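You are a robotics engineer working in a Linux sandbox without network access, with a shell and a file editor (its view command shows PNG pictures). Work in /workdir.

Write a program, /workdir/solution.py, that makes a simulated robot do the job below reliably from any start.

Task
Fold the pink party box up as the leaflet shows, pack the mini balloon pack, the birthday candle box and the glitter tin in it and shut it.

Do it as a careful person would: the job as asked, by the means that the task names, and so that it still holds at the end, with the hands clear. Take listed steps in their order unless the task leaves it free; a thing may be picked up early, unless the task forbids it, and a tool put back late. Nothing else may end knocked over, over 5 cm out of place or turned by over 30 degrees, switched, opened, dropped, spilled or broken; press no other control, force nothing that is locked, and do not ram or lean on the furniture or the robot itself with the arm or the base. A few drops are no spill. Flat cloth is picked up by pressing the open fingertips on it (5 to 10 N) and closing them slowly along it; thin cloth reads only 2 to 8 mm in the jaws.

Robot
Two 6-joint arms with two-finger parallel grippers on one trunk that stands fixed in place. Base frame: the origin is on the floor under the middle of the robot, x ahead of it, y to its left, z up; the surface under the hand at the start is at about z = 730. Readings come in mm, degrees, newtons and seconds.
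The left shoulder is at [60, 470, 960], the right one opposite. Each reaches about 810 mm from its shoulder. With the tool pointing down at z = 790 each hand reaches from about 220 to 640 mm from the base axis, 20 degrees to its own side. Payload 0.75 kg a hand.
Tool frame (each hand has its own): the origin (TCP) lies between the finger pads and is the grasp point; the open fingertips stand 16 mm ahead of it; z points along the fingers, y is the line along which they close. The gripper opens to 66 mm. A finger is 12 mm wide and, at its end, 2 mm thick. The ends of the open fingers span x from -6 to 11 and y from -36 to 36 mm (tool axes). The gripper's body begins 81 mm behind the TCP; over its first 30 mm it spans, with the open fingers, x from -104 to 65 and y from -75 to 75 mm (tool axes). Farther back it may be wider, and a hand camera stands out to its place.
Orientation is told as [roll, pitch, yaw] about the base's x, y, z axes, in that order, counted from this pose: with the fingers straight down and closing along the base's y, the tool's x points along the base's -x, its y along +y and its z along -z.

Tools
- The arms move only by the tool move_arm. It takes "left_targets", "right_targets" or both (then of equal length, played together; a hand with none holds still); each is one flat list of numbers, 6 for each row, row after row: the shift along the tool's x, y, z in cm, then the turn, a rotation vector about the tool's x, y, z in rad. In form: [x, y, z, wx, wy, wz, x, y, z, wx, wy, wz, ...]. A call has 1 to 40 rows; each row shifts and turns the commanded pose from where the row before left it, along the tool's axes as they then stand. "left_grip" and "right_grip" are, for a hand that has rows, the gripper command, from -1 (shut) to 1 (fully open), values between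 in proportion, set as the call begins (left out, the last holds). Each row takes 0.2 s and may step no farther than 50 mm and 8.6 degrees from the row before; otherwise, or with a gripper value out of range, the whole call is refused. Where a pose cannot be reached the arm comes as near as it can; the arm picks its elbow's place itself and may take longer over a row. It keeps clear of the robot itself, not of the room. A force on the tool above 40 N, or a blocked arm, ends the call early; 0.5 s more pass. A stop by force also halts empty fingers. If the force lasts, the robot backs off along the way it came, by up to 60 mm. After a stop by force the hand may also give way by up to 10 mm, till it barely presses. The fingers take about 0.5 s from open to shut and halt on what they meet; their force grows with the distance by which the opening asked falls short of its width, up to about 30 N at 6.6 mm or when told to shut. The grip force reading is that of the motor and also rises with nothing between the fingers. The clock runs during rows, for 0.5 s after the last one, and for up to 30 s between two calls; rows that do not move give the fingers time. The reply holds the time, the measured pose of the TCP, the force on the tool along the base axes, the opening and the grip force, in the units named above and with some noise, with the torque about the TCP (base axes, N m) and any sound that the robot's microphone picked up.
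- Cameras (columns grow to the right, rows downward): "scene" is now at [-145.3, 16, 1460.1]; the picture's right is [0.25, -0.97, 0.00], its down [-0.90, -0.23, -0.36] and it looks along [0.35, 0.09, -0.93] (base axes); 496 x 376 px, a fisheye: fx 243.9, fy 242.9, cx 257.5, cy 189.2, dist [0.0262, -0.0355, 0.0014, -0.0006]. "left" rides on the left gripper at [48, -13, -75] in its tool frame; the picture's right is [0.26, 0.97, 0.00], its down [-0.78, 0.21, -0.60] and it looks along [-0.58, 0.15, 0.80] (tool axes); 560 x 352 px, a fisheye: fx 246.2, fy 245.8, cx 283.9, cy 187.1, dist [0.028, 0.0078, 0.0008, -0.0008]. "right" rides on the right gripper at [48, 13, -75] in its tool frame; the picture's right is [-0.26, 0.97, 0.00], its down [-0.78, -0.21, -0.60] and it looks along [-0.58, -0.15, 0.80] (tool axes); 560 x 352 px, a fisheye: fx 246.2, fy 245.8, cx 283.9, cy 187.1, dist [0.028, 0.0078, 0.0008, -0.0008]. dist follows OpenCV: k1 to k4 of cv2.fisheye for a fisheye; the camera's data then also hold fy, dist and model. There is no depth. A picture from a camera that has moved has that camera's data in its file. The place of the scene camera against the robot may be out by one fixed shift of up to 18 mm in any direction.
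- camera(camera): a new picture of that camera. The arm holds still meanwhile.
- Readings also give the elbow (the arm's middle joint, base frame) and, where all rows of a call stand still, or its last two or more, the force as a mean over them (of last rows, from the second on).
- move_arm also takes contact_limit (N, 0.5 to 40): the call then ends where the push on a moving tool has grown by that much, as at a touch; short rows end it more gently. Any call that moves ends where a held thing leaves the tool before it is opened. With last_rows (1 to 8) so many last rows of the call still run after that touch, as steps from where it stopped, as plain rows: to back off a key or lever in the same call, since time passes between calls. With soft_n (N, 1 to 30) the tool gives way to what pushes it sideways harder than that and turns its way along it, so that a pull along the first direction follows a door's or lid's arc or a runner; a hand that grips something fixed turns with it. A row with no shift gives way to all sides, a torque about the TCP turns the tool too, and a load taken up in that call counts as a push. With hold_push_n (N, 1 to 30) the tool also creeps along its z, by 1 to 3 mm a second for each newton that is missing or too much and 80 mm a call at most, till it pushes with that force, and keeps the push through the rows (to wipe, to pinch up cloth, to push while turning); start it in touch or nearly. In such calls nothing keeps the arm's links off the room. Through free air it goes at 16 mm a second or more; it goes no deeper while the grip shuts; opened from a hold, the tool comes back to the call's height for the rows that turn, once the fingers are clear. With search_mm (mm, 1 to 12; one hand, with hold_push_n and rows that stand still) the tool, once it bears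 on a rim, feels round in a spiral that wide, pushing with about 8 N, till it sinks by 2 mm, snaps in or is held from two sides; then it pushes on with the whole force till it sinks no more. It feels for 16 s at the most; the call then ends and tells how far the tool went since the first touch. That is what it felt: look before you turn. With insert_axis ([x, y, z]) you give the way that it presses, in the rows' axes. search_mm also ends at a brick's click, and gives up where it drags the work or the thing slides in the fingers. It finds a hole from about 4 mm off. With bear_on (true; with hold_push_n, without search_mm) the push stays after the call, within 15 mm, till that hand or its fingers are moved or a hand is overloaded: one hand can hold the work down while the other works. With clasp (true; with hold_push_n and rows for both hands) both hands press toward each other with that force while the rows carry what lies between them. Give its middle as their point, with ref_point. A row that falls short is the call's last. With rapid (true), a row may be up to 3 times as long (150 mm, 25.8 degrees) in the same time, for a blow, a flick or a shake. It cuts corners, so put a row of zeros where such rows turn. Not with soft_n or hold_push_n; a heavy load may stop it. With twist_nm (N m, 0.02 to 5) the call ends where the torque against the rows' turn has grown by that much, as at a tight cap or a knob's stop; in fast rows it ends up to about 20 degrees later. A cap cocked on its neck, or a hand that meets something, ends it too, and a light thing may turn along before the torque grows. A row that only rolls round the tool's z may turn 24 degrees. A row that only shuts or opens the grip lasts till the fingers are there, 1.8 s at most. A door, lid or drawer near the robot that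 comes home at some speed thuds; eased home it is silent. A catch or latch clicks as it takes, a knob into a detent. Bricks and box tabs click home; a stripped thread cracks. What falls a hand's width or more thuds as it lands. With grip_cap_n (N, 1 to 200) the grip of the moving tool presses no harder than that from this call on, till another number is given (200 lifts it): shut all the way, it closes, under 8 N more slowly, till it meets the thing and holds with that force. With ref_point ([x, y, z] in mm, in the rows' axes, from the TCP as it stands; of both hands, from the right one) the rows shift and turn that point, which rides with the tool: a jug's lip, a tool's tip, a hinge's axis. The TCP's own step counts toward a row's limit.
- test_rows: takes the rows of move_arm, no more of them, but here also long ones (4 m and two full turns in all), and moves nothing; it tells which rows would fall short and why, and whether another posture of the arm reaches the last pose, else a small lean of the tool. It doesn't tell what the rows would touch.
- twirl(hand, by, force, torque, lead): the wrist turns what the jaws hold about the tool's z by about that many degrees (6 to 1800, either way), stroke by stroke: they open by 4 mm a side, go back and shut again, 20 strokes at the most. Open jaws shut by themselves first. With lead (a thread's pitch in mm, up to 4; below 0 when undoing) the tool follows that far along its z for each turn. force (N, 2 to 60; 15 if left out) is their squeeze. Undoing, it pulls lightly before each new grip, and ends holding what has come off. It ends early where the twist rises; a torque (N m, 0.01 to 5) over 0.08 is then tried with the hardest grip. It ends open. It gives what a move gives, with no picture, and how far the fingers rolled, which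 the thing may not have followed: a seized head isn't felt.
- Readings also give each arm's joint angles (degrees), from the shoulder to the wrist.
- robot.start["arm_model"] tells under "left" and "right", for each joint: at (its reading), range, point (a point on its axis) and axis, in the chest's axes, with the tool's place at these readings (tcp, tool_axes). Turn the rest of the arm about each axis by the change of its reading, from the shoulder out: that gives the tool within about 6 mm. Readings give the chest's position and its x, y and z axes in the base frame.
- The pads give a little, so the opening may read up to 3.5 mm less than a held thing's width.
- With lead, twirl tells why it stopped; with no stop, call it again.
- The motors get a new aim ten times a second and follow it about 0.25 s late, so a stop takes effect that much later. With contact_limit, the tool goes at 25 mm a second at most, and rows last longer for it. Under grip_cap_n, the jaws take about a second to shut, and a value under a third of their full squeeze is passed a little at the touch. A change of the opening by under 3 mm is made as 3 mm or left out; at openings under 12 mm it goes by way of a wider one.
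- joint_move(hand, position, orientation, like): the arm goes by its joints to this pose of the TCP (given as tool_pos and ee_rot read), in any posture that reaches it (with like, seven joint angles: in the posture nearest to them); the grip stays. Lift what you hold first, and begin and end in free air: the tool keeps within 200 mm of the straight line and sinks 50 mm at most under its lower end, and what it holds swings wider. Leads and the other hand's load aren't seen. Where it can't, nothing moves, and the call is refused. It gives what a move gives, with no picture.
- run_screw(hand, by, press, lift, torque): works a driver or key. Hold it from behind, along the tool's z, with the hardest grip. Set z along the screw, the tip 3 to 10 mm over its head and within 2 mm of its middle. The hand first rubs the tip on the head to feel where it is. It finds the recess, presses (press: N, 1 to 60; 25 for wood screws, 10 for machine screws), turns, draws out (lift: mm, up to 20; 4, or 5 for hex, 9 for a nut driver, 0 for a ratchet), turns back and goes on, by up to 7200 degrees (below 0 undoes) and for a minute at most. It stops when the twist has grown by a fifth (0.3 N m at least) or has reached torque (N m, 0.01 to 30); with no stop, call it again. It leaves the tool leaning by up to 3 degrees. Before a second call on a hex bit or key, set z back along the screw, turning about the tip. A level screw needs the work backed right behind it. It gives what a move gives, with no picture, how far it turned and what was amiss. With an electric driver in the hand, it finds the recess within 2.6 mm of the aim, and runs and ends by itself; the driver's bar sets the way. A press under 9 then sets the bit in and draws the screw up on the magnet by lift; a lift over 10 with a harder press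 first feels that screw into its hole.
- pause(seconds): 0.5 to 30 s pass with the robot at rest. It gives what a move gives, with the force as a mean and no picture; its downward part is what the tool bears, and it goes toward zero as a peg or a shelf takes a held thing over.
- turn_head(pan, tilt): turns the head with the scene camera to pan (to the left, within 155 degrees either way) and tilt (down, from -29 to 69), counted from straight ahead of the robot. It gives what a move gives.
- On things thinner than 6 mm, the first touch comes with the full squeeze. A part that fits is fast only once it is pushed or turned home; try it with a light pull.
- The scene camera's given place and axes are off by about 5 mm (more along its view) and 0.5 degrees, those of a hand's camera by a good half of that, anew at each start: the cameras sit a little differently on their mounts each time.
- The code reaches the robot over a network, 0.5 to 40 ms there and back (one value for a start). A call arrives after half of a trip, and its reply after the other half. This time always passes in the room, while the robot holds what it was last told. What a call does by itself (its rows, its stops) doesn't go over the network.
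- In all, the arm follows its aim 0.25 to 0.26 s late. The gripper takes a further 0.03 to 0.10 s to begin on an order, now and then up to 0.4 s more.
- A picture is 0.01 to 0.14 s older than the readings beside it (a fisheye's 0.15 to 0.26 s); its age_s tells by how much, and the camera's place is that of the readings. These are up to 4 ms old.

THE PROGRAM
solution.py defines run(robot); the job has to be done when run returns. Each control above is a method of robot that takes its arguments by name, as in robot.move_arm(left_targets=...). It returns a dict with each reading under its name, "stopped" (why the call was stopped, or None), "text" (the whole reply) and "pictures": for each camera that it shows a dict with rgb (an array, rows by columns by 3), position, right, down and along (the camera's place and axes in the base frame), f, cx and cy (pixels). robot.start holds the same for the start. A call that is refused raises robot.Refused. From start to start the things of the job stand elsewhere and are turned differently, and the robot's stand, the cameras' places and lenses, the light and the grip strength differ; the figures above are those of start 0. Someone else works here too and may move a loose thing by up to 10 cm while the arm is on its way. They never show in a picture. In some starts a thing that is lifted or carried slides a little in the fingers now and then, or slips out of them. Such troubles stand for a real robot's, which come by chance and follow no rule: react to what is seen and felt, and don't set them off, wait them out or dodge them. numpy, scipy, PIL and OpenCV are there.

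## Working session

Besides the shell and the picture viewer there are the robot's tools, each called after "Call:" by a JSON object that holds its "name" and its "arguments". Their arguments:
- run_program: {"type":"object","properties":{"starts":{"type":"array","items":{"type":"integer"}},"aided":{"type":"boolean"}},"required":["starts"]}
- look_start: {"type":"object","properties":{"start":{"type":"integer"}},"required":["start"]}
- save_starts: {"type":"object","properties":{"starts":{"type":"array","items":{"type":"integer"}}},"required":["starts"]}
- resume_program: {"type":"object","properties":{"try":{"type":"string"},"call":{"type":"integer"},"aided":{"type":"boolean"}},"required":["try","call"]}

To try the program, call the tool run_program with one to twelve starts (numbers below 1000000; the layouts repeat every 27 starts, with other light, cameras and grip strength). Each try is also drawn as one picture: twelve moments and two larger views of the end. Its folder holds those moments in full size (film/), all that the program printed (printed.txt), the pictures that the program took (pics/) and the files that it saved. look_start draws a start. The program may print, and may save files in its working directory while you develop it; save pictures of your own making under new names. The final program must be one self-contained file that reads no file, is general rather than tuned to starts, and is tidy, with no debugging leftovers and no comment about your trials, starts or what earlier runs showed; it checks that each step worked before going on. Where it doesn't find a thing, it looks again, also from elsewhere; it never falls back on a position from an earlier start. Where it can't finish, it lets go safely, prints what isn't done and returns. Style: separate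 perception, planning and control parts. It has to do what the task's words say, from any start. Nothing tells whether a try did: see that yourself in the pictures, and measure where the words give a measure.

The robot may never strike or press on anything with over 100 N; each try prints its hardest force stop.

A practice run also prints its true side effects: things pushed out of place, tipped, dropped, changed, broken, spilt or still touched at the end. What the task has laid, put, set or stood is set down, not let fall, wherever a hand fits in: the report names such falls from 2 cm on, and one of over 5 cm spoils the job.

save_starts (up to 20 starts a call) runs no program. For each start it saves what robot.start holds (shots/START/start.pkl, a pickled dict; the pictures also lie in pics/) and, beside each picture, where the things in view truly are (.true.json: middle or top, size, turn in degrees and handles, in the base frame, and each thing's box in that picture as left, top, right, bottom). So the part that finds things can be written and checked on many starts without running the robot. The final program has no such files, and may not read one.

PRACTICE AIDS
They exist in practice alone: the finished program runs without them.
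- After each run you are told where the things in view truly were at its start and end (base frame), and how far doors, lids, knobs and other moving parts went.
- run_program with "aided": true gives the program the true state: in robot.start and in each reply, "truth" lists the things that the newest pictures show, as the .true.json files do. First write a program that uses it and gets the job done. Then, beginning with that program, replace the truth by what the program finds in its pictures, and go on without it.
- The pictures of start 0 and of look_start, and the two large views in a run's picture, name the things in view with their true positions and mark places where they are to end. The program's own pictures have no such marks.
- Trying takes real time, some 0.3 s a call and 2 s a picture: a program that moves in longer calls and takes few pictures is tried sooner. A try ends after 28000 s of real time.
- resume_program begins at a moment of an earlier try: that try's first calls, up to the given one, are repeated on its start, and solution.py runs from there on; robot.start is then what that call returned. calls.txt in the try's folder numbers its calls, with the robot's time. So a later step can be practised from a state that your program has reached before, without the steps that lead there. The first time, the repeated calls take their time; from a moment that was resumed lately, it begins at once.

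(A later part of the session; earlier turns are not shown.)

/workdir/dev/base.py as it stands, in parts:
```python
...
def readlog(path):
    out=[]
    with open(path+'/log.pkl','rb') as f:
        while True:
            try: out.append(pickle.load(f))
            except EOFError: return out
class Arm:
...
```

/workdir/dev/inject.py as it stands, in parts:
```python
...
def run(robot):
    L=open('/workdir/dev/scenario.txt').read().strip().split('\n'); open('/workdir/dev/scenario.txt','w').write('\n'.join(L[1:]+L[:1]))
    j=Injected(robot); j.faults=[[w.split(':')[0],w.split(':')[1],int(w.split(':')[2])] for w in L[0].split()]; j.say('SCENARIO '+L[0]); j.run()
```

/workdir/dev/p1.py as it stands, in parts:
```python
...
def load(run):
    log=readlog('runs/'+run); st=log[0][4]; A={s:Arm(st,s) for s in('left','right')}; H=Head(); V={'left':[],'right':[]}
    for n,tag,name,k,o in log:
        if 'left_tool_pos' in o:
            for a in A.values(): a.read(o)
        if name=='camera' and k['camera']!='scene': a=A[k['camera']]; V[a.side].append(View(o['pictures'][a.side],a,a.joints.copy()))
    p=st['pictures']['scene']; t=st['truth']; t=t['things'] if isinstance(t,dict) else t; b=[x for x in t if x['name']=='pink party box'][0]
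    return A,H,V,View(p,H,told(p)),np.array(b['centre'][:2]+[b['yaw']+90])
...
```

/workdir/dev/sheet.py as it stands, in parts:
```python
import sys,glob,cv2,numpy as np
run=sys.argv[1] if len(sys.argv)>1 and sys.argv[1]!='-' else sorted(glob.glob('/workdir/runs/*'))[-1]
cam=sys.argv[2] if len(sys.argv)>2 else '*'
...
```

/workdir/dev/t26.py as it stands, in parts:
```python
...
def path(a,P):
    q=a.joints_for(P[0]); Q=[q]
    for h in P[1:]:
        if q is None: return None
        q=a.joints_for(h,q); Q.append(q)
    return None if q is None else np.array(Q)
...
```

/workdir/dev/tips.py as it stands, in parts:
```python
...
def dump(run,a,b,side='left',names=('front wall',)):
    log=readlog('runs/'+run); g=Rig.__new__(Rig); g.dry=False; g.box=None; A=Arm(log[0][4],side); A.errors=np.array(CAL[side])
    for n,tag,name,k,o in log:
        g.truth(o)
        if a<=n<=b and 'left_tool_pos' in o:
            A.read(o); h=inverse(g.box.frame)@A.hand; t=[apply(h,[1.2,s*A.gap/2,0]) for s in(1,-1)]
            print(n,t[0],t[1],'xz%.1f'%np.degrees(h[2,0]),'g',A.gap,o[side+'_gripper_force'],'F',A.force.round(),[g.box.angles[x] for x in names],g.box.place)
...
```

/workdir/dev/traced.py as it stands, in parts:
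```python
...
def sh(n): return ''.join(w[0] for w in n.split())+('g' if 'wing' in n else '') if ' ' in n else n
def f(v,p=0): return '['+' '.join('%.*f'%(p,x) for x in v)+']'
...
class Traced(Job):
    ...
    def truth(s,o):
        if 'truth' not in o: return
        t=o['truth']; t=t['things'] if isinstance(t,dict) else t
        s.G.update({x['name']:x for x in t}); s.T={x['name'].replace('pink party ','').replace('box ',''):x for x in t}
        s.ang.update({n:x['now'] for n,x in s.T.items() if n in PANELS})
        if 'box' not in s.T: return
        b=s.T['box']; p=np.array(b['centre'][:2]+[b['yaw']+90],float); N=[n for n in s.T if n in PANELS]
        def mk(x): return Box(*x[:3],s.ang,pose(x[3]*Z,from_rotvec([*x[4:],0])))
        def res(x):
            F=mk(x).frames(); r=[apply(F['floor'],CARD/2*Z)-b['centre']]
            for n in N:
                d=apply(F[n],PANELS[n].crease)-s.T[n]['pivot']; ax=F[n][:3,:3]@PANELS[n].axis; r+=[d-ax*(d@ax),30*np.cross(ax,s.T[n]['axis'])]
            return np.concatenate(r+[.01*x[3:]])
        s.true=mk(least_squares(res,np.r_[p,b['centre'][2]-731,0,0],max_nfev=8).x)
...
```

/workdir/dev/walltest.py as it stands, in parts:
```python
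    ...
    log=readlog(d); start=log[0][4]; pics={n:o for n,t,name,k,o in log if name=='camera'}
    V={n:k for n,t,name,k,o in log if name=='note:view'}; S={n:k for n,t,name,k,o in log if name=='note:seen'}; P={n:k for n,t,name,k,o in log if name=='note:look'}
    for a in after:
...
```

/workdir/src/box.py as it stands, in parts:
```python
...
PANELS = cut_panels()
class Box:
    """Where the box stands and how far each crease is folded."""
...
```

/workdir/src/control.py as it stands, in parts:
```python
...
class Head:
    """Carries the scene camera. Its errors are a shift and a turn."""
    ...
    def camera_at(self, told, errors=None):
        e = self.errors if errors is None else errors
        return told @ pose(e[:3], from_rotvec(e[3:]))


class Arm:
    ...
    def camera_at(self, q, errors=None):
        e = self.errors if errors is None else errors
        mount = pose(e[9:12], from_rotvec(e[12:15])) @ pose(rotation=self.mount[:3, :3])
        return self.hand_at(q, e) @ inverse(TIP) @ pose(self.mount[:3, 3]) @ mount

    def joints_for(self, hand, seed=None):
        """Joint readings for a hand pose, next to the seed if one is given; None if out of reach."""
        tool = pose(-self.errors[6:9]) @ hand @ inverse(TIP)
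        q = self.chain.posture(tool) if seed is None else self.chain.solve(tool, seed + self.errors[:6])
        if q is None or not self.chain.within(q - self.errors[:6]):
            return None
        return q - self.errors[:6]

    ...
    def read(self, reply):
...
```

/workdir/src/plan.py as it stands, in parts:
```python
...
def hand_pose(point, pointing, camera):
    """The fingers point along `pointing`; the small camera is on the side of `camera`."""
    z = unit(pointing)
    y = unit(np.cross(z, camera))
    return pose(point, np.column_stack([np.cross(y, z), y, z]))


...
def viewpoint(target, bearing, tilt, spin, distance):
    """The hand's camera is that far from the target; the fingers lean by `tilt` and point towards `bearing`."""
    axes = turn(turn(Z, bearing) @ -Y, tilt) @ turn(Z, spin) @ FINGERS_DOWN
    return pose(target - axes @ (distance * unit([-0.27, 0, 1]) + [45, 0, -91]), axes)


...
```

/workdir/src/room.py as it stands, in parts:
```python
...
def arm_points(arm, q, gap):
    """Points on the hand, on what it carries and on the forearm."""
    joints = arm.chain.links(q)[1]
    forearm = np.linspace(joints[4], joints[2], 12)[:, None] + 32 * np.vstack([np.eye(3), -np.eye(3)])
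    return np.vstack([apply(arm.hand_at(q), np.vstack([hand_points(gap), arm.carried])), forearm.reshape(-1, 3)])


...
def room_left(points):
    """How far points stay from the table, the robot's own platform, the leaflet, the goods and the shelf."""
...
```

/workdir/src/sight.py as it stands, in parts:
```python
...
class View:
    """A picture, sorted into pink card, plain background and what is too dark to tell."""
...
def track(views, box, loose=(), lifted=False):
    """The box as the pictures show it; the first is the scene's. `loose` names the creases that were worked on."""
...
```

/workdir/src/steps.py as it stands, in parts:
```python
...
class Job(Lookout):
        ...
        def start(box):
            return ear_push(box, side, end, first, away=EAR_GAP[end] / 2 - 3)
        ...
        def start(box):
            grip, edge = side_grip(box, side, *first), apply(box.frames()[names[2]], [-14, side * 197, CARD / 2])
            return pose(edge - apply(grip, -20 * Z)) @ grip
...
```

```bash
cd /workdir; sed -n '420,460p' runs/092_start112/trace.txt | cut -c1-190; cat dev/pics.py; python3 dev/pics.py 092_start112 505 506 509 510 513 514
```

```text
491 805s press<hold_ridge:335<fold_lid_flaps l [-7 74 63] e[1 -1 -0] g50.0 F[-1 -1 18] 
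492 810s swing<approach:39<bend_flap r [55 -106 201] e[-0 1 2] g29.6 F[2 3 3] 
495 811s LOOK approach:40<bend_flap moved[0.7 0.8 -0.0][0.0 -0.0 0.5] err[1.7 -4.6 -0.0][0.1 0.2 0.3] liw=102(95)
496 812s bend_flap:528<fold_lid_flaps r [56 -52 186] e[1 1 2] g29.6 F[-7 -8 3] 
497 814s pinch:46<bend_flap r [57 -52 185] e[1 1 2] g2.0 F[-7 -9 3] 
498 819s bend_flap:530<fold_lid_flaps r [25 -52 158] e[-2 3 3] g2.4 F[-5 -8 6] tf=86
498 819s INJECT ['play', 'bend_flap', 0]
498 819s CLEAR injected
499 820s back_out:625<clear_hands l [-14 74 63] e[-2 -0 -2] g49.6 F[3 -4 -6] lid=3 tf=83 box[322 111 1 1]
500 821s back_out:626<clear_hands l [-14 105 110] e[-1 -2 -1] g65.6 F[6 -4 -5] 
501 822s back_out:625<clear_hands r [20 -52 159] e[1 1 0] g2.0 F[2 2 -1]  box[326 111 1 1]
502 823s back_out:626<clear_hands r [17 -54 163] e[1 3 4] g18.4 F[4 7 -7] tf=61 box[324 97 -1 -0]
503 829s park<clear_hands:618 l [-4 304 280] e[-1 -0 0] g65.6 F[-1 -0 -6] bw=90
504 835s park<clear_hands:618 r [37 -244 271] e[0 2 1] g18.0 F[-0 1 -5] tf=46 box[317 98 -5 -0]
505 836s find_box 
507 839s swing l [-61 19 239] e[0 -1 -1] g65.6 F[1 -1 4] 
508 840s survey 
510 843s swing l [-16 300 281] e[-0 -2 0] g65.6 F[1 -1 -3] 
511 846s swing r [-32 -70 245] e[1 1 -0] g66.0 F[-3 -12 -2] 
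512 847s survey 
514 850s swing r [37 -242 271] e[0 3 1] g66.0 F[5 10 3] 
514 850s SURVEY [347 60 83] true[317 98 -5] tf=46(46) llwg=-16(0) rlwg=135(1)
514 850s == fold_lid_flaps
515 851s park<fold_lid_flaps:560 r [36 -243 271] e[-0 2 1] g66.0 F[6 11 2] 
516 858s swing<approach:39<shift_box l [-51 -58 89] e[-1 -1 0] g35.6 F[-7 10 1] lid=-2
518 859s approach:40<shift_box tf=43
519 859s LOOK approach:40<shift_box moved[1.7 -0.6 0.0][-0.0 0.0 1.0] err[33.0 -33.5 -0.0][-0.8 -0.8 89.5] fw=83(90) bw=79(90) lid=-6(-2) lfe=83(89) row=81(90) rlwg=135(1)
520 860s shift_box:298<move_box l [-49 -58 31] e[-1 -1 0] g35.6 F[0 -2 3] 
521 862s pinch:46<shift_box l [-50 -58 29] e[-2 -1 -1] g2.0 F[0 -2 5] 
522 865s tow:291<shift_box l [-47 -52 29] e[1 -1 -1] g2.0 F[7 5 -6]  box[343 138 -89 0]
523 867s let_go<move_box:305<fold_lid_flaps l [-48 -52 90] e[0 -2 -1] g30.0 F[-0 -1 -5] tf=40
524 872s swing<approach:39<hold_ridge r [139 -37 102] e[-1 3 1] g50.0 F[-2 2 4] 
527 872s LOOK approach:40<hold_ridge moved[-0.6 54.6 0.0][-0.0 0.0 -5.9] err[-22.8 -27.0 -0.2][-0.0 -0.2 82.9] fw=83(90) bw=75(90) lid=-9(-2) tf=44(40) llwg=-17(0) row=82(90) rlwg=135(1)
528 874s swing<approach:39<hold_ridge r [83 -49 103] e[-1 1 1] g50.0 F[10 -5 2] 
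531 875s LOOK approach:40<hold_ridge moved[25.7 3.5 -0.0][0.0 0.0 -61.2] err[-23.1 -1.1 -0.1][0.1 -0.2 21.7] fw=85(90) bw=78(90) lid=-6(-2) tf=45(40) llwg=-17(0) row=82(90) rlwg=135(1)
532 880s swing<approach:39<hold_ridge r [44 -112 102] e[-1 2 1] g50.4 F[16 6 2] tf=34 rlwg=3 box[360 119 -116 0]
535 881s LOOK approach:40<hold_ridge moved[14.2 4.7 0.0][-0.0 0.0 -0.8] err[-22.3 -22.1 -0.6][-0.2 -0.4 48.3] fw=85(90) bw=76(90) tf=45(34) liw=100(95) row=82(90) rlwg=135(3)
536 882s press<hold_ridge:335<fold_lid_flaps r [46 -113 98] e[11 -28 27] g50.0 F[22 5 3]  box[368 117 -120 0] OUT row 2 (row 2: the arm would meet the other arm; short by 15.0 mm and 1.0 deg
536 882s CLEAR the right arm fell short
537 883s back_out:625<clear_hands l [-24 -97 92] e[-0 0 -0] g30.0 F[-2 2 -3] 
538 884s back_out:626<clear_hands l [-24 -98 93] e[-0 0 0] g46.0 F[-2 0 -3] 
"""pics.py RUN call call ... : pictures of the log with the estimated box drawn -> v/a.png"""
import sys,glob; sys.path[:0]=['/workdir/dev','/workdir/src']
from base import readlog
import cv2,numpy as np
run=glob.glob('/workdir/runs/%s*'%sys.argv[1])[0]; L=readlog(run); base=int(open(run+'/trace.txt').readline().split()[0]); ims=[]
P={n+base:(k['camera'],o['pictures'][k['camera']]['rgb']) for n,tag,name,k,o in L if name=='camera'}
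for c in map(int,sys.argv[2:]):
    n=min(P,key=lambda k:abs(k-c)); cam,im=P[n]; im=im[...,::-1]
    im=cv2.resize(im[80:256,110:390],None,fx=2,fy=2,interpolation=cv2.INTER_CUBIC) if cam=='scene' else im.copy()
    cv2.putText(im,'%d %s'%(n,cam),(5,20),0,.6,(255,255,255),2); ims.append(im)
if len(ims)%2 and len(ims)>1: ims.append(0*ims[0])
cv2.imwrite('/workdir/v/a.png',np.vstack([np.hstack(ims[i:i+2]) for i in range(0,len(ims),2)]))
```

View /workdir/v/a.png

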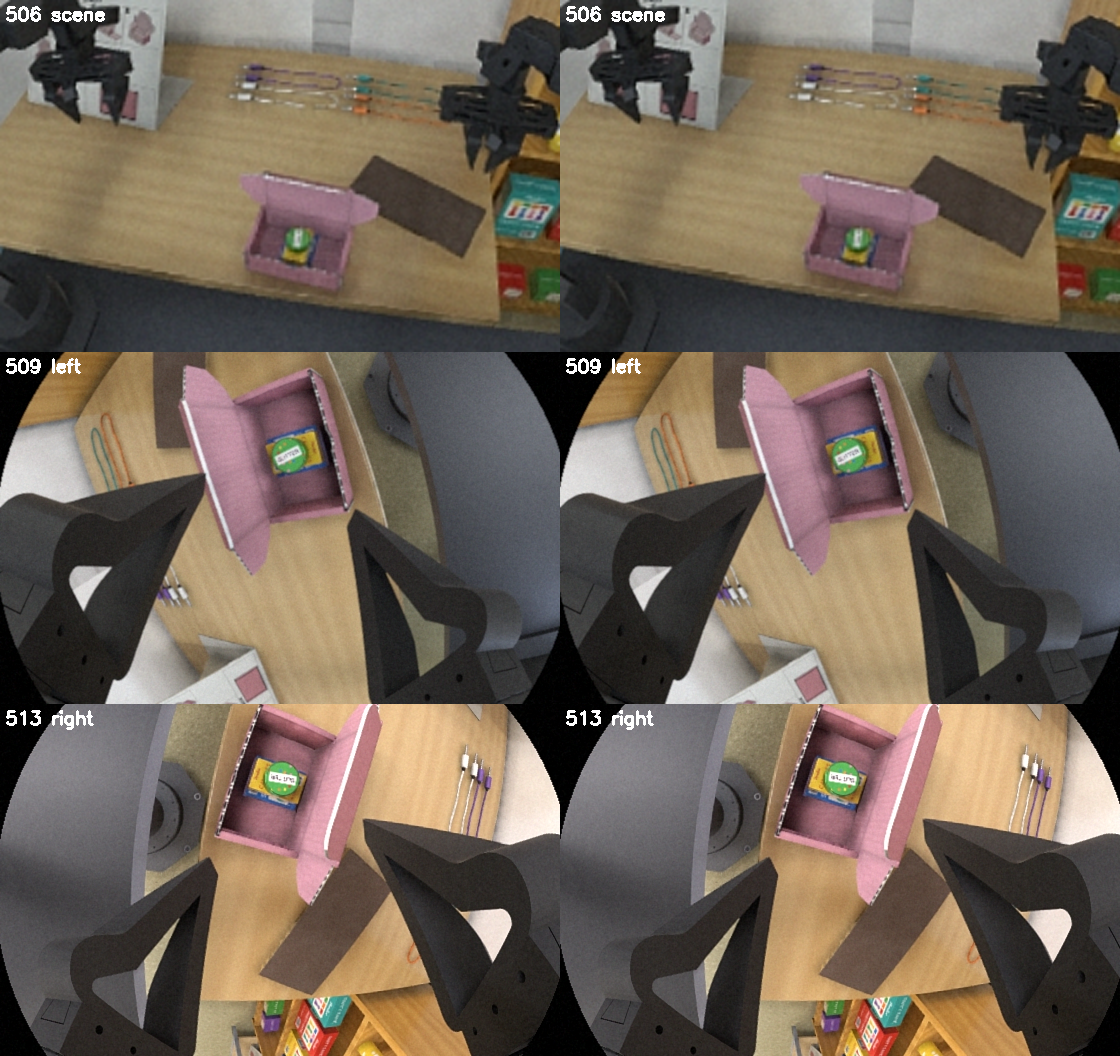

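```bash
cd /workdir; cat src/room.py; cat src/geom.py | head -40; cat > dev/surveysets.py <<'E'
"""collects the pictures of all surveys with three views, with the truth -> dev/surveys.pkl"""
import sys,glob,re,pickle; sys.path[:0]=['/workdir/dev','/workdir/src']
from base import readlog
from traced import *
out=[]
for d in sorted(glob.glob('/workdir/runs/*')):
    if int(d.split('/')[-1][:3])<76: continue
    try: L=open(d+'/trace.txt').read().split('\n')
    except OSError: continue
    S=[l for l in L if ' SURVEY ' in l and '=' in l and 'trueNone' not in l]
    if not S: continue
    log=readlog(d); start=log[0][4]; base=int(L[0].split()[0]) if 'SCENARIO' not in L[0] and '==' in L[0] else 0
    pics={n:o for n,t,name,k,o in log if name=='camera'}; V={n:k for n,t,name,k,o in log if name=='note:view'}
    for l in S:
        c=int(l.split()[0])-base; ns=sorted(n for n in V if n<=c)[-3:]
        if [V[n]['cam'] for n in ns]!=['scene','left','right']: continue
        class T(Traced):
            def __init__(s): s.T={}; s.G={}; s.ang={n:0. for n in CREASES}; s.true=None
        t=T()
        for n,tag,name,k,o in log:
            if n<=c and 'truth' in o:
                x=o['truth']; x=x['things'] if isinstance(x,dict) else x
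                s={y['name'].replace('pink party ','').replace('box ',''):y for y in x}; t.ang.update({m:y['now'] for m,y in s.items() if m in PANELS})
        for n in ns: t.truth(pics[n])
        if t.true is None: continue
        cre=[n for n in CREASES if re.search(r' %s='%sh(n),l)]; cre.sort(key=lambda n:l.index(' %s='%sh(n)))
        out.append(dict(name=d[-12:].strip('/')+':%d'%c,start={k:v for k,v in start.items() if k not in('pictures','truth')},views=[(V[n],pics[n]['pictures'][V[n]['cam']]) for n in ns],true=(t.true.place,dict(t.ang)),creases=cre))
        print(out[-1]['name'],f(t.true.place),{sh(n):round(t.ang[n]) for n in cre})
pickle.dump(out,open('/workdir/dev/surveys.pkl','wb'))
E
python3 dev/surveysets.py
```

```text
from kinematics import *
from box import *

# ---------------------------------------------------------------------------
# Planning: room for the arms
# ---------------------------------------------------------------------------


def lofted(sections, spacing):
    """Points on the skin of a body given by its cross sections (z, x from, x to, y from, y to)."""
    points = []
    for a, b in zip(sections, sections[1:]):
        for z, x0, x1, y0, y1 in np.linspace(a, b, int(abs(a[0] - b[0]) / spacing) + 2):
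            xs, ys = (np.linspace(lo, hi, int((hi - lo) / spacing) + 2) for lo, hi in ((x0, x1), (y0, y1)))
            points += [(x, y, z) for x in xs for y in ys if x in (x0, x1) or y in (y0, y1)]
    return np.array(points)


FINGER = lofted([(0, -3.5, 6, 0, 2), (-20, -11, 11, 1.7, 10), (-60, -26, 22, 5, 24), (-88, -31, 25, 6, 28)], 10)
PALM = np.vstack([lofted(part, 14) for part in (
    [(-88, -24, 15, -76, 76), (-116, -24, 15, -76, 76)],
    [(-95, 15, 63, -25, 25), (-118, 15, 63, -25, 25)],
    [(-110, -40, 25, -20, 20), (-160, -40, 25, -25, 25), (-245, -32, 32, -32, 32)],
    [(-113, -105, -75, -24, 24), (-145, -120, -40, -24, 24), (-163, -100, -40, -24, 24)])])


def hand_points(gap):
    finger = FINGER + [0, gap / 2, 0]
    return np.vstack([finger, finger * [1, -1, 1], PALM])


def arm_points(arm, q, gap):
    """Points on the hand, on what it carries and on the forearm."""
    joints = arm.chain.links(q)[1]
    forearm = np.linspace(joints[4], joints[2], 12)[:, None] + 32 * np.vstack([np.eye(3), -np.eye(3)])
    return np.vstack([apply(arm.hand_at(q), np.vstack([hand_points(gap), arm.carried])), forearm.reshape(-1, 3)])


def box_points(box):
    return np.vstack([apply(frame, PANELS[name].grid) for name, frame in box.frames().items()])


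def room_left(points):
    """How far points stay from the table, the robot's own platform, the leaflet, the goods and the shelf."""
    x, y, h = points[:, 0], points[:, 1], points[:, 2] - TABLE

    def outside(*distances):
        return (np.linalg.norm(np.maximum(distances, 0), axis=0) + np.minimum(np.max(distances, axis=0), 0)).min()
    return min(h.min(), outside(x - 177, h - 107), outside(490 + 0.3 * h - x, 350 - y, h - 230),
               outside(y - 8, h - 26), outside(560 - x, y + 330))


def detours(arm, end):
    """Ways to `end` as lists of joint positions, the shorter ones first."""
    def beside(q, shift, back):
        return arm.joints_for(pose(shift) @ backed(arm.hand_at(q), back), q)

    yield [end]
    shifts = [(height * Z, back) for height, back in ((60, 0), (0, 60), (60, 60), (130, 0), (130, 60))]
    shifts += [(70 * Z + 90 * turn(Z, a) @ X, 0) for a in (180, 225, 135, 270, 90)] + [(200 * Z, 0), (70 * Z - 160 * X, 0)]
    for shift, back in shifts:
        first, middle, last = (beside(q, shift, back) for q in np.linspace(arm.aim, end, 3))
        ways = [first, end], [last, end], [beside(arm.aim, shift[2] * Z, back), last, end], [first, middle, end]
        yield from (way for way in ways if all(q is not None for q in way))


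def free_way(arm, other, box, end, gap, margin=24.0):
    """Joint positions to pass on the way to `end`: the first way that keeps clear, or else the clearest."""
    things = cKDTree(box_points(box))
    neighbour = cKDTree(arm_points(other, other.aim, other.gap))

    def clearances(q):
        points = arm_points(arm, q, gap)
        return np.array([things.query(points, distance_upper_bound=60)[0].min(), room_left(points) + 4,
                         neighbour.query(points, distance_upper_bound=80)[0].min() - 15])
    ends = [(arm.hand_at(q), clearances(q) - 3) for q in (arm.aim, end)]

    def spare(q):
        """Near the start and the end of the way the arm need not be much clearer than it is there."""
        needs = [clear + 0.15 * gap_between(hand, arm.hand_at(q))[0] for hand, clear in ends]
        return (clearances(q) - np.minimum(np.minimum(*needs), margin)).min()

    best = -np.inf, [end]
    for way in detours(arm, end):
        least = np.inf
        for a, b in zip([arm.aim] + way, way):
            for q in np.linspace(a, b, int((np.abs(b - a) / [2, 2, 2, 5, 4, 8]).max()) + 3)[1:]:
                if least > best[0]:
                    least = min(least, spare(q))
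        if least >= 0:
            return way
        if least > best[0]:
            best = least, way
    if best[0] < 6 - margin:
        raise Trouble(f"the {arm.side} arm has no free way")
    return best[1]


def way_out(arm, other, box):
    """How near the other arm a hand comes as it backs out of the box, and the pose at which it is out."""
    things, neighbour = cKDTree(box_points(box)), cKDTree(arm_points(other, other.joints, other.gap))
    hand, q, nearest = arm.hand, arm.joints, np.inf
    for distance in range(0, 120, 10):
        q = arm.joints_for(backed(arm.hand, distance), q)
        if q is None:
            break
        hand, points = arm.hand_at(q), arm_points(arm, q, arm.gap)
        nearest = min(nearest, neighbour.query(points)[0].min())
        if things.query(points)[0].min() > 25 and hand[2, 3] > TABLE + 50:
            break
    return nearest, hand
from contextlib import contextmanager
from functools import partial

import cv2
import numpy as np
from scipy.optimize import least_squares
from scipy.spatial import cKDTree
from scipy.spatial.transform import Rotation

# ---------------------------------------------------------------------------
# Geometry. Lengths are in mm, angles in degrees, poses are 4 x 4 matrices.
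# ---------------------------------------------------------------------------

X, Y, Z = np.eye(3)
FINGERS_DOWN = np.diag([-1.0, 1.0, -1.0])


class Trouble(Exception):
    """A step did not work out."""


def unit(v):
    v = np.asarray(v, float)
    return v / (np.linalg.norm(v, axis=-1, keepdims=True) + 1e-12)


def turn(axis, angle):
    x, y, z = unit(axis)
    k = np.array([[0, -z, y], [z, 0, -x], [-y, x, 0]])
    a = np.radians(angle)
    return np.eye(3) + np.sin(a) * k + (1 - np.cos(a)) * k @ k


def from_rotvec(v):
    return turn(v, np.linalg.norm(v))


def to_rotvec(r):
    return np.degrees(cv2.Rodrigues(np.ascontiguousarray(r))[0].ravel())

077_start44:284 [345 135 1] {'low': 45, 'lwt': 50, 'liw': 8}
077_start44:351 [316 102 -1] {'row': 7, 'rwt': 46, 'riw': 1}
087_start72:448 [311 106 -0] {'tf': 42, 'llwg': 0, 'rlwg': 97}
088_start94:295 [361 116 4] {'low': 48, 'lwt': 45, 'liw': 4}
088_start97:294 [337 155 1] {'low': 90, 'lwt': 78, 'liw': 101}
088_start97:356 [335 162 4] {'low': 90, 'lwt': 82, 'liw': 97}
088_start97:418 [333 168 8] {'low': 90, 'lwt': 83, 'liw': 96}
089_start94:295 [356 119 4] {'low': 48, 'lwt': 48, 'liw': 8, 'rfe': 78, 'rbe': 79}
092_start110:118 [353 227 -3] {'bw': 0, 'fw': 30, 'lwt': 0, 'row': 0}
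092_start110:170 [339 177 0] {'bw': 0, 'fw': 82, 'lwt': 0, 'row': 2}
092_start110:633 [315 107 1] {'lid': 74, 'tf': 101}
092_start111:161 [321 187 -13] {'bw': 0, 'fw': 82, 'lwt': 48, 'row': 0}
092_start111:248 [364 170 4] {'lfe': -1, 'lbe': 0, 'rfe': -1, 'rbe': 67}
092_start111:535 [326 134 1] {'tf': 42, 'llwg': 1, 'rlwg': 62}
092_start112:166 [319 215 24] {'bw': 11, 'fw': 81, 'lwt': 46, 'row': 0}
092_start112:307 [351 133 3] {'low': 37, 'lwt': 48, 'liw': 2, 'rfe': 80, 'rbe': 82}
092_start112:514 [317 98 -6] {'tf': 46, 'llwg': 0, 'rlwg': 1}
092_start113:150 [317 186 -12] {'bw': 0, 'fw': 81, 'lwt': 1, 'row': 0}
092_start113:327 [346 149 -1] {'low': 39, 'lwt': 41, 'liw': 1, 'rfe': 79, 'rbe': 83}
```

```bash
cd /workdir; cat > dev/surveytest.py <<'E'
import sys,pickle,time; sys.path[:0]=['/workdir/dev','/workdir/src']
from traced import *
import sight
S=pickle.load(open('/workdir/dev/surveys.pkl','rb')); rng=np.random.default_rng(1)
def views_of(s):
    out=[]
    for k,p in s['views']:
        c=Head() if k['cam']=='scene' else Arm(s['start'],k['cam']); c.errors=k['errors']; out.append(View(p,c,k['state']))
    return out
def A(views,box,loose):
    for _ in range(2): box=track(views,box,loose)
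    return box
def B(views,box,loose): return sight.recover(views,box,loose)
fn=globals()[sys.argv[1]]; part=slice(int(sys.argv[2]),None,int(sys.argv[3])) if len(sys.argv)>2 else slice(None)
for s in S[part]:
    views=views_of(s); place,ang=s['true']; cre=s['creases']; line=s['name']; t0=time.process_time()
    for d,a in ((0,0),(30,12),(100,30)):
        w=rng.uniform(0,6.28); prior={**ang,**{n:(0 if 'ear' not in n or len(cre)==4 else 85) if 'wall top' not in n or 'back wall' in cre else 46 for n in cre}}
        b=fn(views,Box(*(place+[d*np.cos(w),d*np.sin(w),a*rng.choice([-1,1])]),prior),cre); e=b.place-place
        line+=' | %s%s %s'%('BAD' if np.abs(e).max()>9 else '',f(e),' '.join('%s=%.0f(%.0f)'%(sh(n),b.angles[n],ang[n]) for n in cre if abs(b.angles[n]-ang[n])>8))
    print(line,'%.0fs'%(time.process_time()-t0),flush=True)
E
(python3 dev/surveytest.py A 0 2 > /tmp/a0.txt & python3 dev/surveytest.py A 1 2 > /tmp/a1.txt; wait); cat /tmp/a0.txt /tmp/a1.txt | sort
```

```text
077_start44:284 | [1 3 -0]  | [1 3 -0]  | [1 3 -0]  1s
077_start44:351 | [1 4 0]  | [1 4 0] rwt=27(46) riw=13(1) | [1 4 0] rwt=36(46) 1s
087_start72:448 | [5 -0 -0]  | [5 -1 0] tf=129(42) | [5 -0 0]  3s
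088_start94:295 | [-5 3 -0]  | [-5 3 -0]  | [-5 3 -0]  1s
088_start97:294 | [6 1 0] lwt=18(78) liw=9(101) | [6 1 0] lwt=17(78) liw=7(101) | [6 1 1] lwt=19(78) liw=1(101) 1s
088_start97:356 | [5 0 0] lwt=19(82) liw=-2(97) | [5 0 0] lwt=18(82) liw=-2(97) | [5 1 0] lwt=19(82) liw=-2(97) 1s
088_start97:418 | [6 1 0] lwt=22(83) liw=-2(96) | [5 1 0] lwt=14(83) liw=3(96) | [6 1 0] lwt=22(83) liw=-2(96) 1s
089_start94:295 | [-6 3 0]  | [-6 3 0]  | [-6 3 0]  2s
092_start110:118 | [6 -0 0]  | [6 -0 0]  | [6 -0 0]  2s
092_start110:170 | [7 -1 0] fw=107(82) | [7 -1 0]  | [7 -1 0]  2s
092_start110:633 | [5 6 -0] lid=55(74) tf=4(101) | [5 6 -0] lid=55(74) tf=85(101) | BAD[-100 -8 2] lid=0(74) tf=6(101) 2s
092_start111:161 | [-5 2 0]  | [-5 2 0]  | [-5 2 0]  2s
092_start111:248 | [-4 2 0]  | [-4 2 0]  | [-4 2 0]  2s
092_start111:535 | [-4 1 1] tf=142(42) | [-4 1 0]  | [-4 1 0]  3s
092_start112:166 | [5 -3 -0] bw=-2(11) fw=126(81) | [6 -3 -0] bw=-2(11) fw=115(81) | [5 -3 -0] bw=-2(11) fw=138(81) row=10(0) 3s
092_start112:307 | [2 -5 -0] rfe=90(80) | [2 -5 -0] lwt=30(48) liw=16(2) rfe=91(80) | [2 -5 -0] rfe=91(80) 2s
092_start112:514 | [2 -5 -0]  | [2 -5 -0]  | [2 -5 -0]  3s
092_start113:150 | [0 4 0]  | [0 4 1]  | [0 4 0]  2s
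092_start113:327 | [1 3 0] rfe=88(79) | [1 3 0] rfe=88(79) | [1 3 0] rfe=88(79) 2s
```

```bash
cd /workdir; cat > /tmp/v.py <<'E'
import sys,pickle; sys.path[:0]=['/workdir/dev','/workdir/src']
from traced import *
st=pickle.load(open('/workdir/shots/0/start.pkl','rb'))
for side,bears in(('left',(-110,-90,-70)),('right',(70,90,110))):
    a=Arm(st,side); o=Arm(st,'left' if side=='right' else 'right'); oq=o.joints_for(hand_pose(PARKING[o.side],-Z,-X))
    nb=cKDTree(arm_points(o,oq,66))
    for b in bears:
      for tilt in(45,55,65):
        for spin in range(-180,180,30):
            res=[]
            for t in([330,80,760],[340,110,760],[400,190,760],[330,190,760]):
                h=viewpoint(np.array(t,float),b,tilt,spin,300); q=a.joints_for(h)
                if q is None: break
                P=arm_points(a,q,66); c=a.camera_at(q)[:3,3]; d=c-t
                res.append((room_left(P),nb.query(P)[0].min(),np.degrees(np.arccos(d[2]/np.linalg.norm(d))),abs(q[4]),abs(q[5]),abs(q[3])))
            if len(res)==4:
                r=np.array(res); 
                if r[:,0].min()>40 and r[:,1].min()>40: print(side,b,tilt,spin,'room %.0f nb %.0f elev %.0f wrist %.0f..%.0f roll %.0f fore %.0f'%(r[:,0].min(),r[:,1].min(),r[:,2].mean(),r[:,3].min(),r[:,3].max(),r[:,4].max(),r[:,5].max()), f(a.camera_at(a.joints_for(viewpoint(np.array([340,110,760.]),b,tilt,spin,300)))[:3,3]))
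E
python3 /tmp/v.py | awk '$10>=50' | head -70
```

```text
left -90 45 -120 room 69 nb 327 elev 60 wrist 50..65 roll 160 fore 63 [368 368 912]
left -90 45 -90 room 74 nb 329 elev 60 wrist 49..64 roll 132 fore 64 [327 370 909]
left -90 45 -60 room 89 nb 327 elev 58 wrist 48..63 roll 102 fore 65 [289 358 921]
left -90 45 -30 room 99 nb 325 elev 52 wrist 47..63 roll 70 fore 65 [265 335 945]
left -90 55 -180 room 47 nb 350 elev 59 wrist 57..71 roll 136 fore 74 [419 355 915]
left -90 55 -150 room 47 nb 366 elev 65 wrist 57..71 roll 163 fore 75 [402 376 885]
left -90 55 -90 room 60 nb 379 elev 70 wrist 56..69 roll 149 fore 77 [327 392 862]
left -90 55 -60 room 76 nb 377 elev 67 wrist 56..69 roll 120 fore 78 [289 383 876]
left -90 55 -30 room 78 nb 367 elev 62 wrist 55..69 roll 89 fore 79 [265 363 903]
left -90 55 0 room 65 nb 350 elev 54 wrist 55..69 roll 56 fore 79 [261 340 937]
left -90 55 150 room 58 nb 336 elev 51 wrist 57..71 roll 108 fore 74 [415 331 949]
left -90 65 -90 room 46 nb 427 elev 80 wrist 66..76 roll 164 fore 83 [327 406 811]
left -90 65 -60 room 62 nb 414 elev 77 wrist 66..75 roll 135 fore 85 [289 399 827]
left -90 65 -30 room 62 nb 396 elev 71 wrist 65..75 roll 105 fore 85 [265 384 857]
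left -90 65 0 room 49 nb 381 elev 63 wrist 65..75 roll 72 fore 86 [261 367 894]
left -90 65 30 room 49 nb 370 elev 56 wrist 65..76 roll 39 fore 85 [278 351 928]
left -90 65 60 room 61 nb 369 elev 51 wrist 65..77 roll 5 fore 85 [312 341 950]
left -90 65 90 room 62 nb 378 elev 50 wrist 65..77 roll 35 fore 83 [353 339 954]
left -90 65 120 room 46 nb 369 elev 54 wrist 66..77 roll 66 fore 83 [391 346 938]
left -90 65 150 room 44 nb 370 elev 61 wrist 66..78 roll 96 fore 82 [415 361 908]
left -70 45 -150 room 94 nb 313 elev 52 wrist 30..49 roll 172 fore 76 [334 346 946]
left -70 45 -90 room 69 nb 318 elev 60 wrist 28..49 roll 146 fore 86 [265 360 909]
left -70 45 -60 room 68 nb 317 elev 60 wrist 26..48 roll 115 fore 89 [227 343 912]
left -70 45 -30 room 70 nb 325 elev 56 wrist 23..47 roll 83 fore 89 [201 316 928]
left -70 45 0 room 69 nb 306 elev 50 wrist 21..46 roll 48 fore 84 [193 285 954]
left -70 55 -180 room 63 nb 340 elev 54 wrist 40..57 roll 112 fore 104 [335 352 938]
left -70 55 -150 room 59 nb 355 elev 61 wrist 42..57 roll 138 fore 106 [324 373 904]
left -70 55 -120 room 40 nb 372 elev 67 wrist 44..57 roll 164 fore 110 [296 383 877]
left -70 65 -150 room 41 nb 387 elev 71 wrist 63..66 roll 119 fore 116 [317 393 858]
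right 70 45 0 room 69 nb 281 elev 50 wrist 5..15 roll 70 fore 69 [193 -65 954]
right 70 45 30 room 70 nb 296 elev 56 wrist 6..13 roll 59 fore 93 [201 -96 928]
right 70 45 60 room 68 nb 295 elev 60 wrist 7..14 roll 96 fore 98 [227 -123 912]
right 70 45 90 room 69 nb 296 elev 60 wrist 8..15 roll 122 fore 92 [265 -140 909]
right 70 45 120 room 81 nb 294 elev 57 wrist 10..17 roll 142 fore 81 [304 -140 922]
right 70 45 150 room 94 nb 296 elev 52 wrist 13..20 roll 160 fore 69 [334 -126 946]
right 70 55 -180 room 63 nb 326 elev 54 wrist 11..22 roll 135 fore 142 [335 -132 938]
right 70 55 150 room 59 nb 341 elev 61 wrist 14..25 roll 155 fore 148 [324 -153 904]
right 70 65 150 room 40 nb 372 elev 71 wrist 34..50 roll 119 fore 165 [317 -173 858]
right 90 45 30 room 109 nb 307 elev 52 wrist 29..37 roll 40 fore 68 [265 -115 945]
right 90 45 60 room 108 nb 309 elev 58 wrist 29..37 roll 73 fore 69 [289 -138 921]
right 90 45 90 room 117 nb 311 elev 60 wrist 31..39 roll 103 fore 69 [327 -150 909]
right 90 45 120 room 108 nb 309 elev 60 wrist 33..41 roll 131 fore 66 [368 -148 912]
right 90 45 150 room 109 nb 308 elev 56 wrist 35..43 roll 158 fore 63 [402 -131 929]
right 90 55 -180 room 89 nb 335 elev 59 wrist 34..42 roll 170 fore 86 [419 -135 915]
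right 90 55 -150 room 105 nb 322 elev 51 wrist 34..41 roll 143 fore 85 [415 -111 949]
right 90 55 0 room 89 nb 335 elev 54 wrist 29..38 roll 42 fore 97 [261 -120 937]
right 90 55 30 room 77 nb 352 elev 62 wrist 31..40 roll 76 fore 99 [265 -143 903]
right 90 55 60 room 76 nb 360 elev 67 wrist 32..41 roll 107 fore 98 [289 -163 876]
right 90 55 90 room 86 nb 362 elev 70 wrist 33..42 roll 136 fore 96 [327 -172 862]
right 90 55 120 room 76 nb 360 elev 70 wrist 34..43 roll 163 fore 92 [368 -170 865]
right 90 65 -180 room 56 nb 367 elev 68 wrist 44..54 roll 143 fore 108 [419 -158 871]
right 90 65 -150 room 70 nb 355 elev 61 wrist 43..52 roll 116 fore 107 [415 -141 908]
right 90 65 -120 room 68 nb 354 elev 54 wrist 41..51 roll 86 fore 108 [391 -126 938]
right 90 65 -90 room 71 nb 364 elev 50 wrist 41..51 roll 54 fore 110 [353 -119 954]
right 90 65 -60 room 68 nb 354 elev 51 wrist 40..51 roll 21 fore 114 [312 -121 950]
right 90 65 -30 room 70 nb 355 elev 56 wrist 41..52 roll 32 fore 118 [278 -131 928]
right 90 65 0 room 56 nb 366 elev 63 wrist 43..53 roll 66 fore 121 [261 -147 894]
right 90 65 30 room 43 nb 381 elev 71 wrist 44..55 roll 99 fore 121 [265 -164 857]
right 90 65 60 room 41 nb 399 elev 77 wrist 46..55 roll 129 fore 120 [289 -179 827]
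right 90 65 90 room 41 nb 411 elev 80 wrist 46..56 roll 158 fore 117 [327 -186 811]
right 90 65 150 room 43 nb 382 elev 75 wrist 45..54 roll 170 fore 111 [402 -174 837]
right 110 45 60 room 108 nb 303 elev 54 wrist 56..66 roll 56 fore 54 [355 -133 936]
right 110 45 90 room 110 nb 299 elev 59 wrist 57..68 roll 86 fore 54 [390 -142 916]
right 110 45 120 room 113 nb 298 elev 60 wrist 59..71 roll 115 fore 53 [430 -135 908]
right 110 45 150 room 107 nb 309 elev 59 wrist 61..77 roll 143 fore 52 [465 -114 916]
right 110 55 30 room 84 nb 342 elev 57 wrist 55..63 roll 43 fore 68 [346 -141 925]
right 110 55 60 room 75 nb 354 elev 64 wrist 56..64 roll 74 fore 68 [365 -158 893]
right 110 55 90 room 78 nb 350 elev 69 wrist 57..65 roll 104 fore 67 [398 -164 869]
right 110 55 120 room 75 nb 349 elev 70 wrist 58..67 roll 132 fore 66 [438 -156 861]
right 110 55 150 room 75 nb 353 elev 69 wrist 60..70 roll 159 fore 65 [473 -136 870]
```

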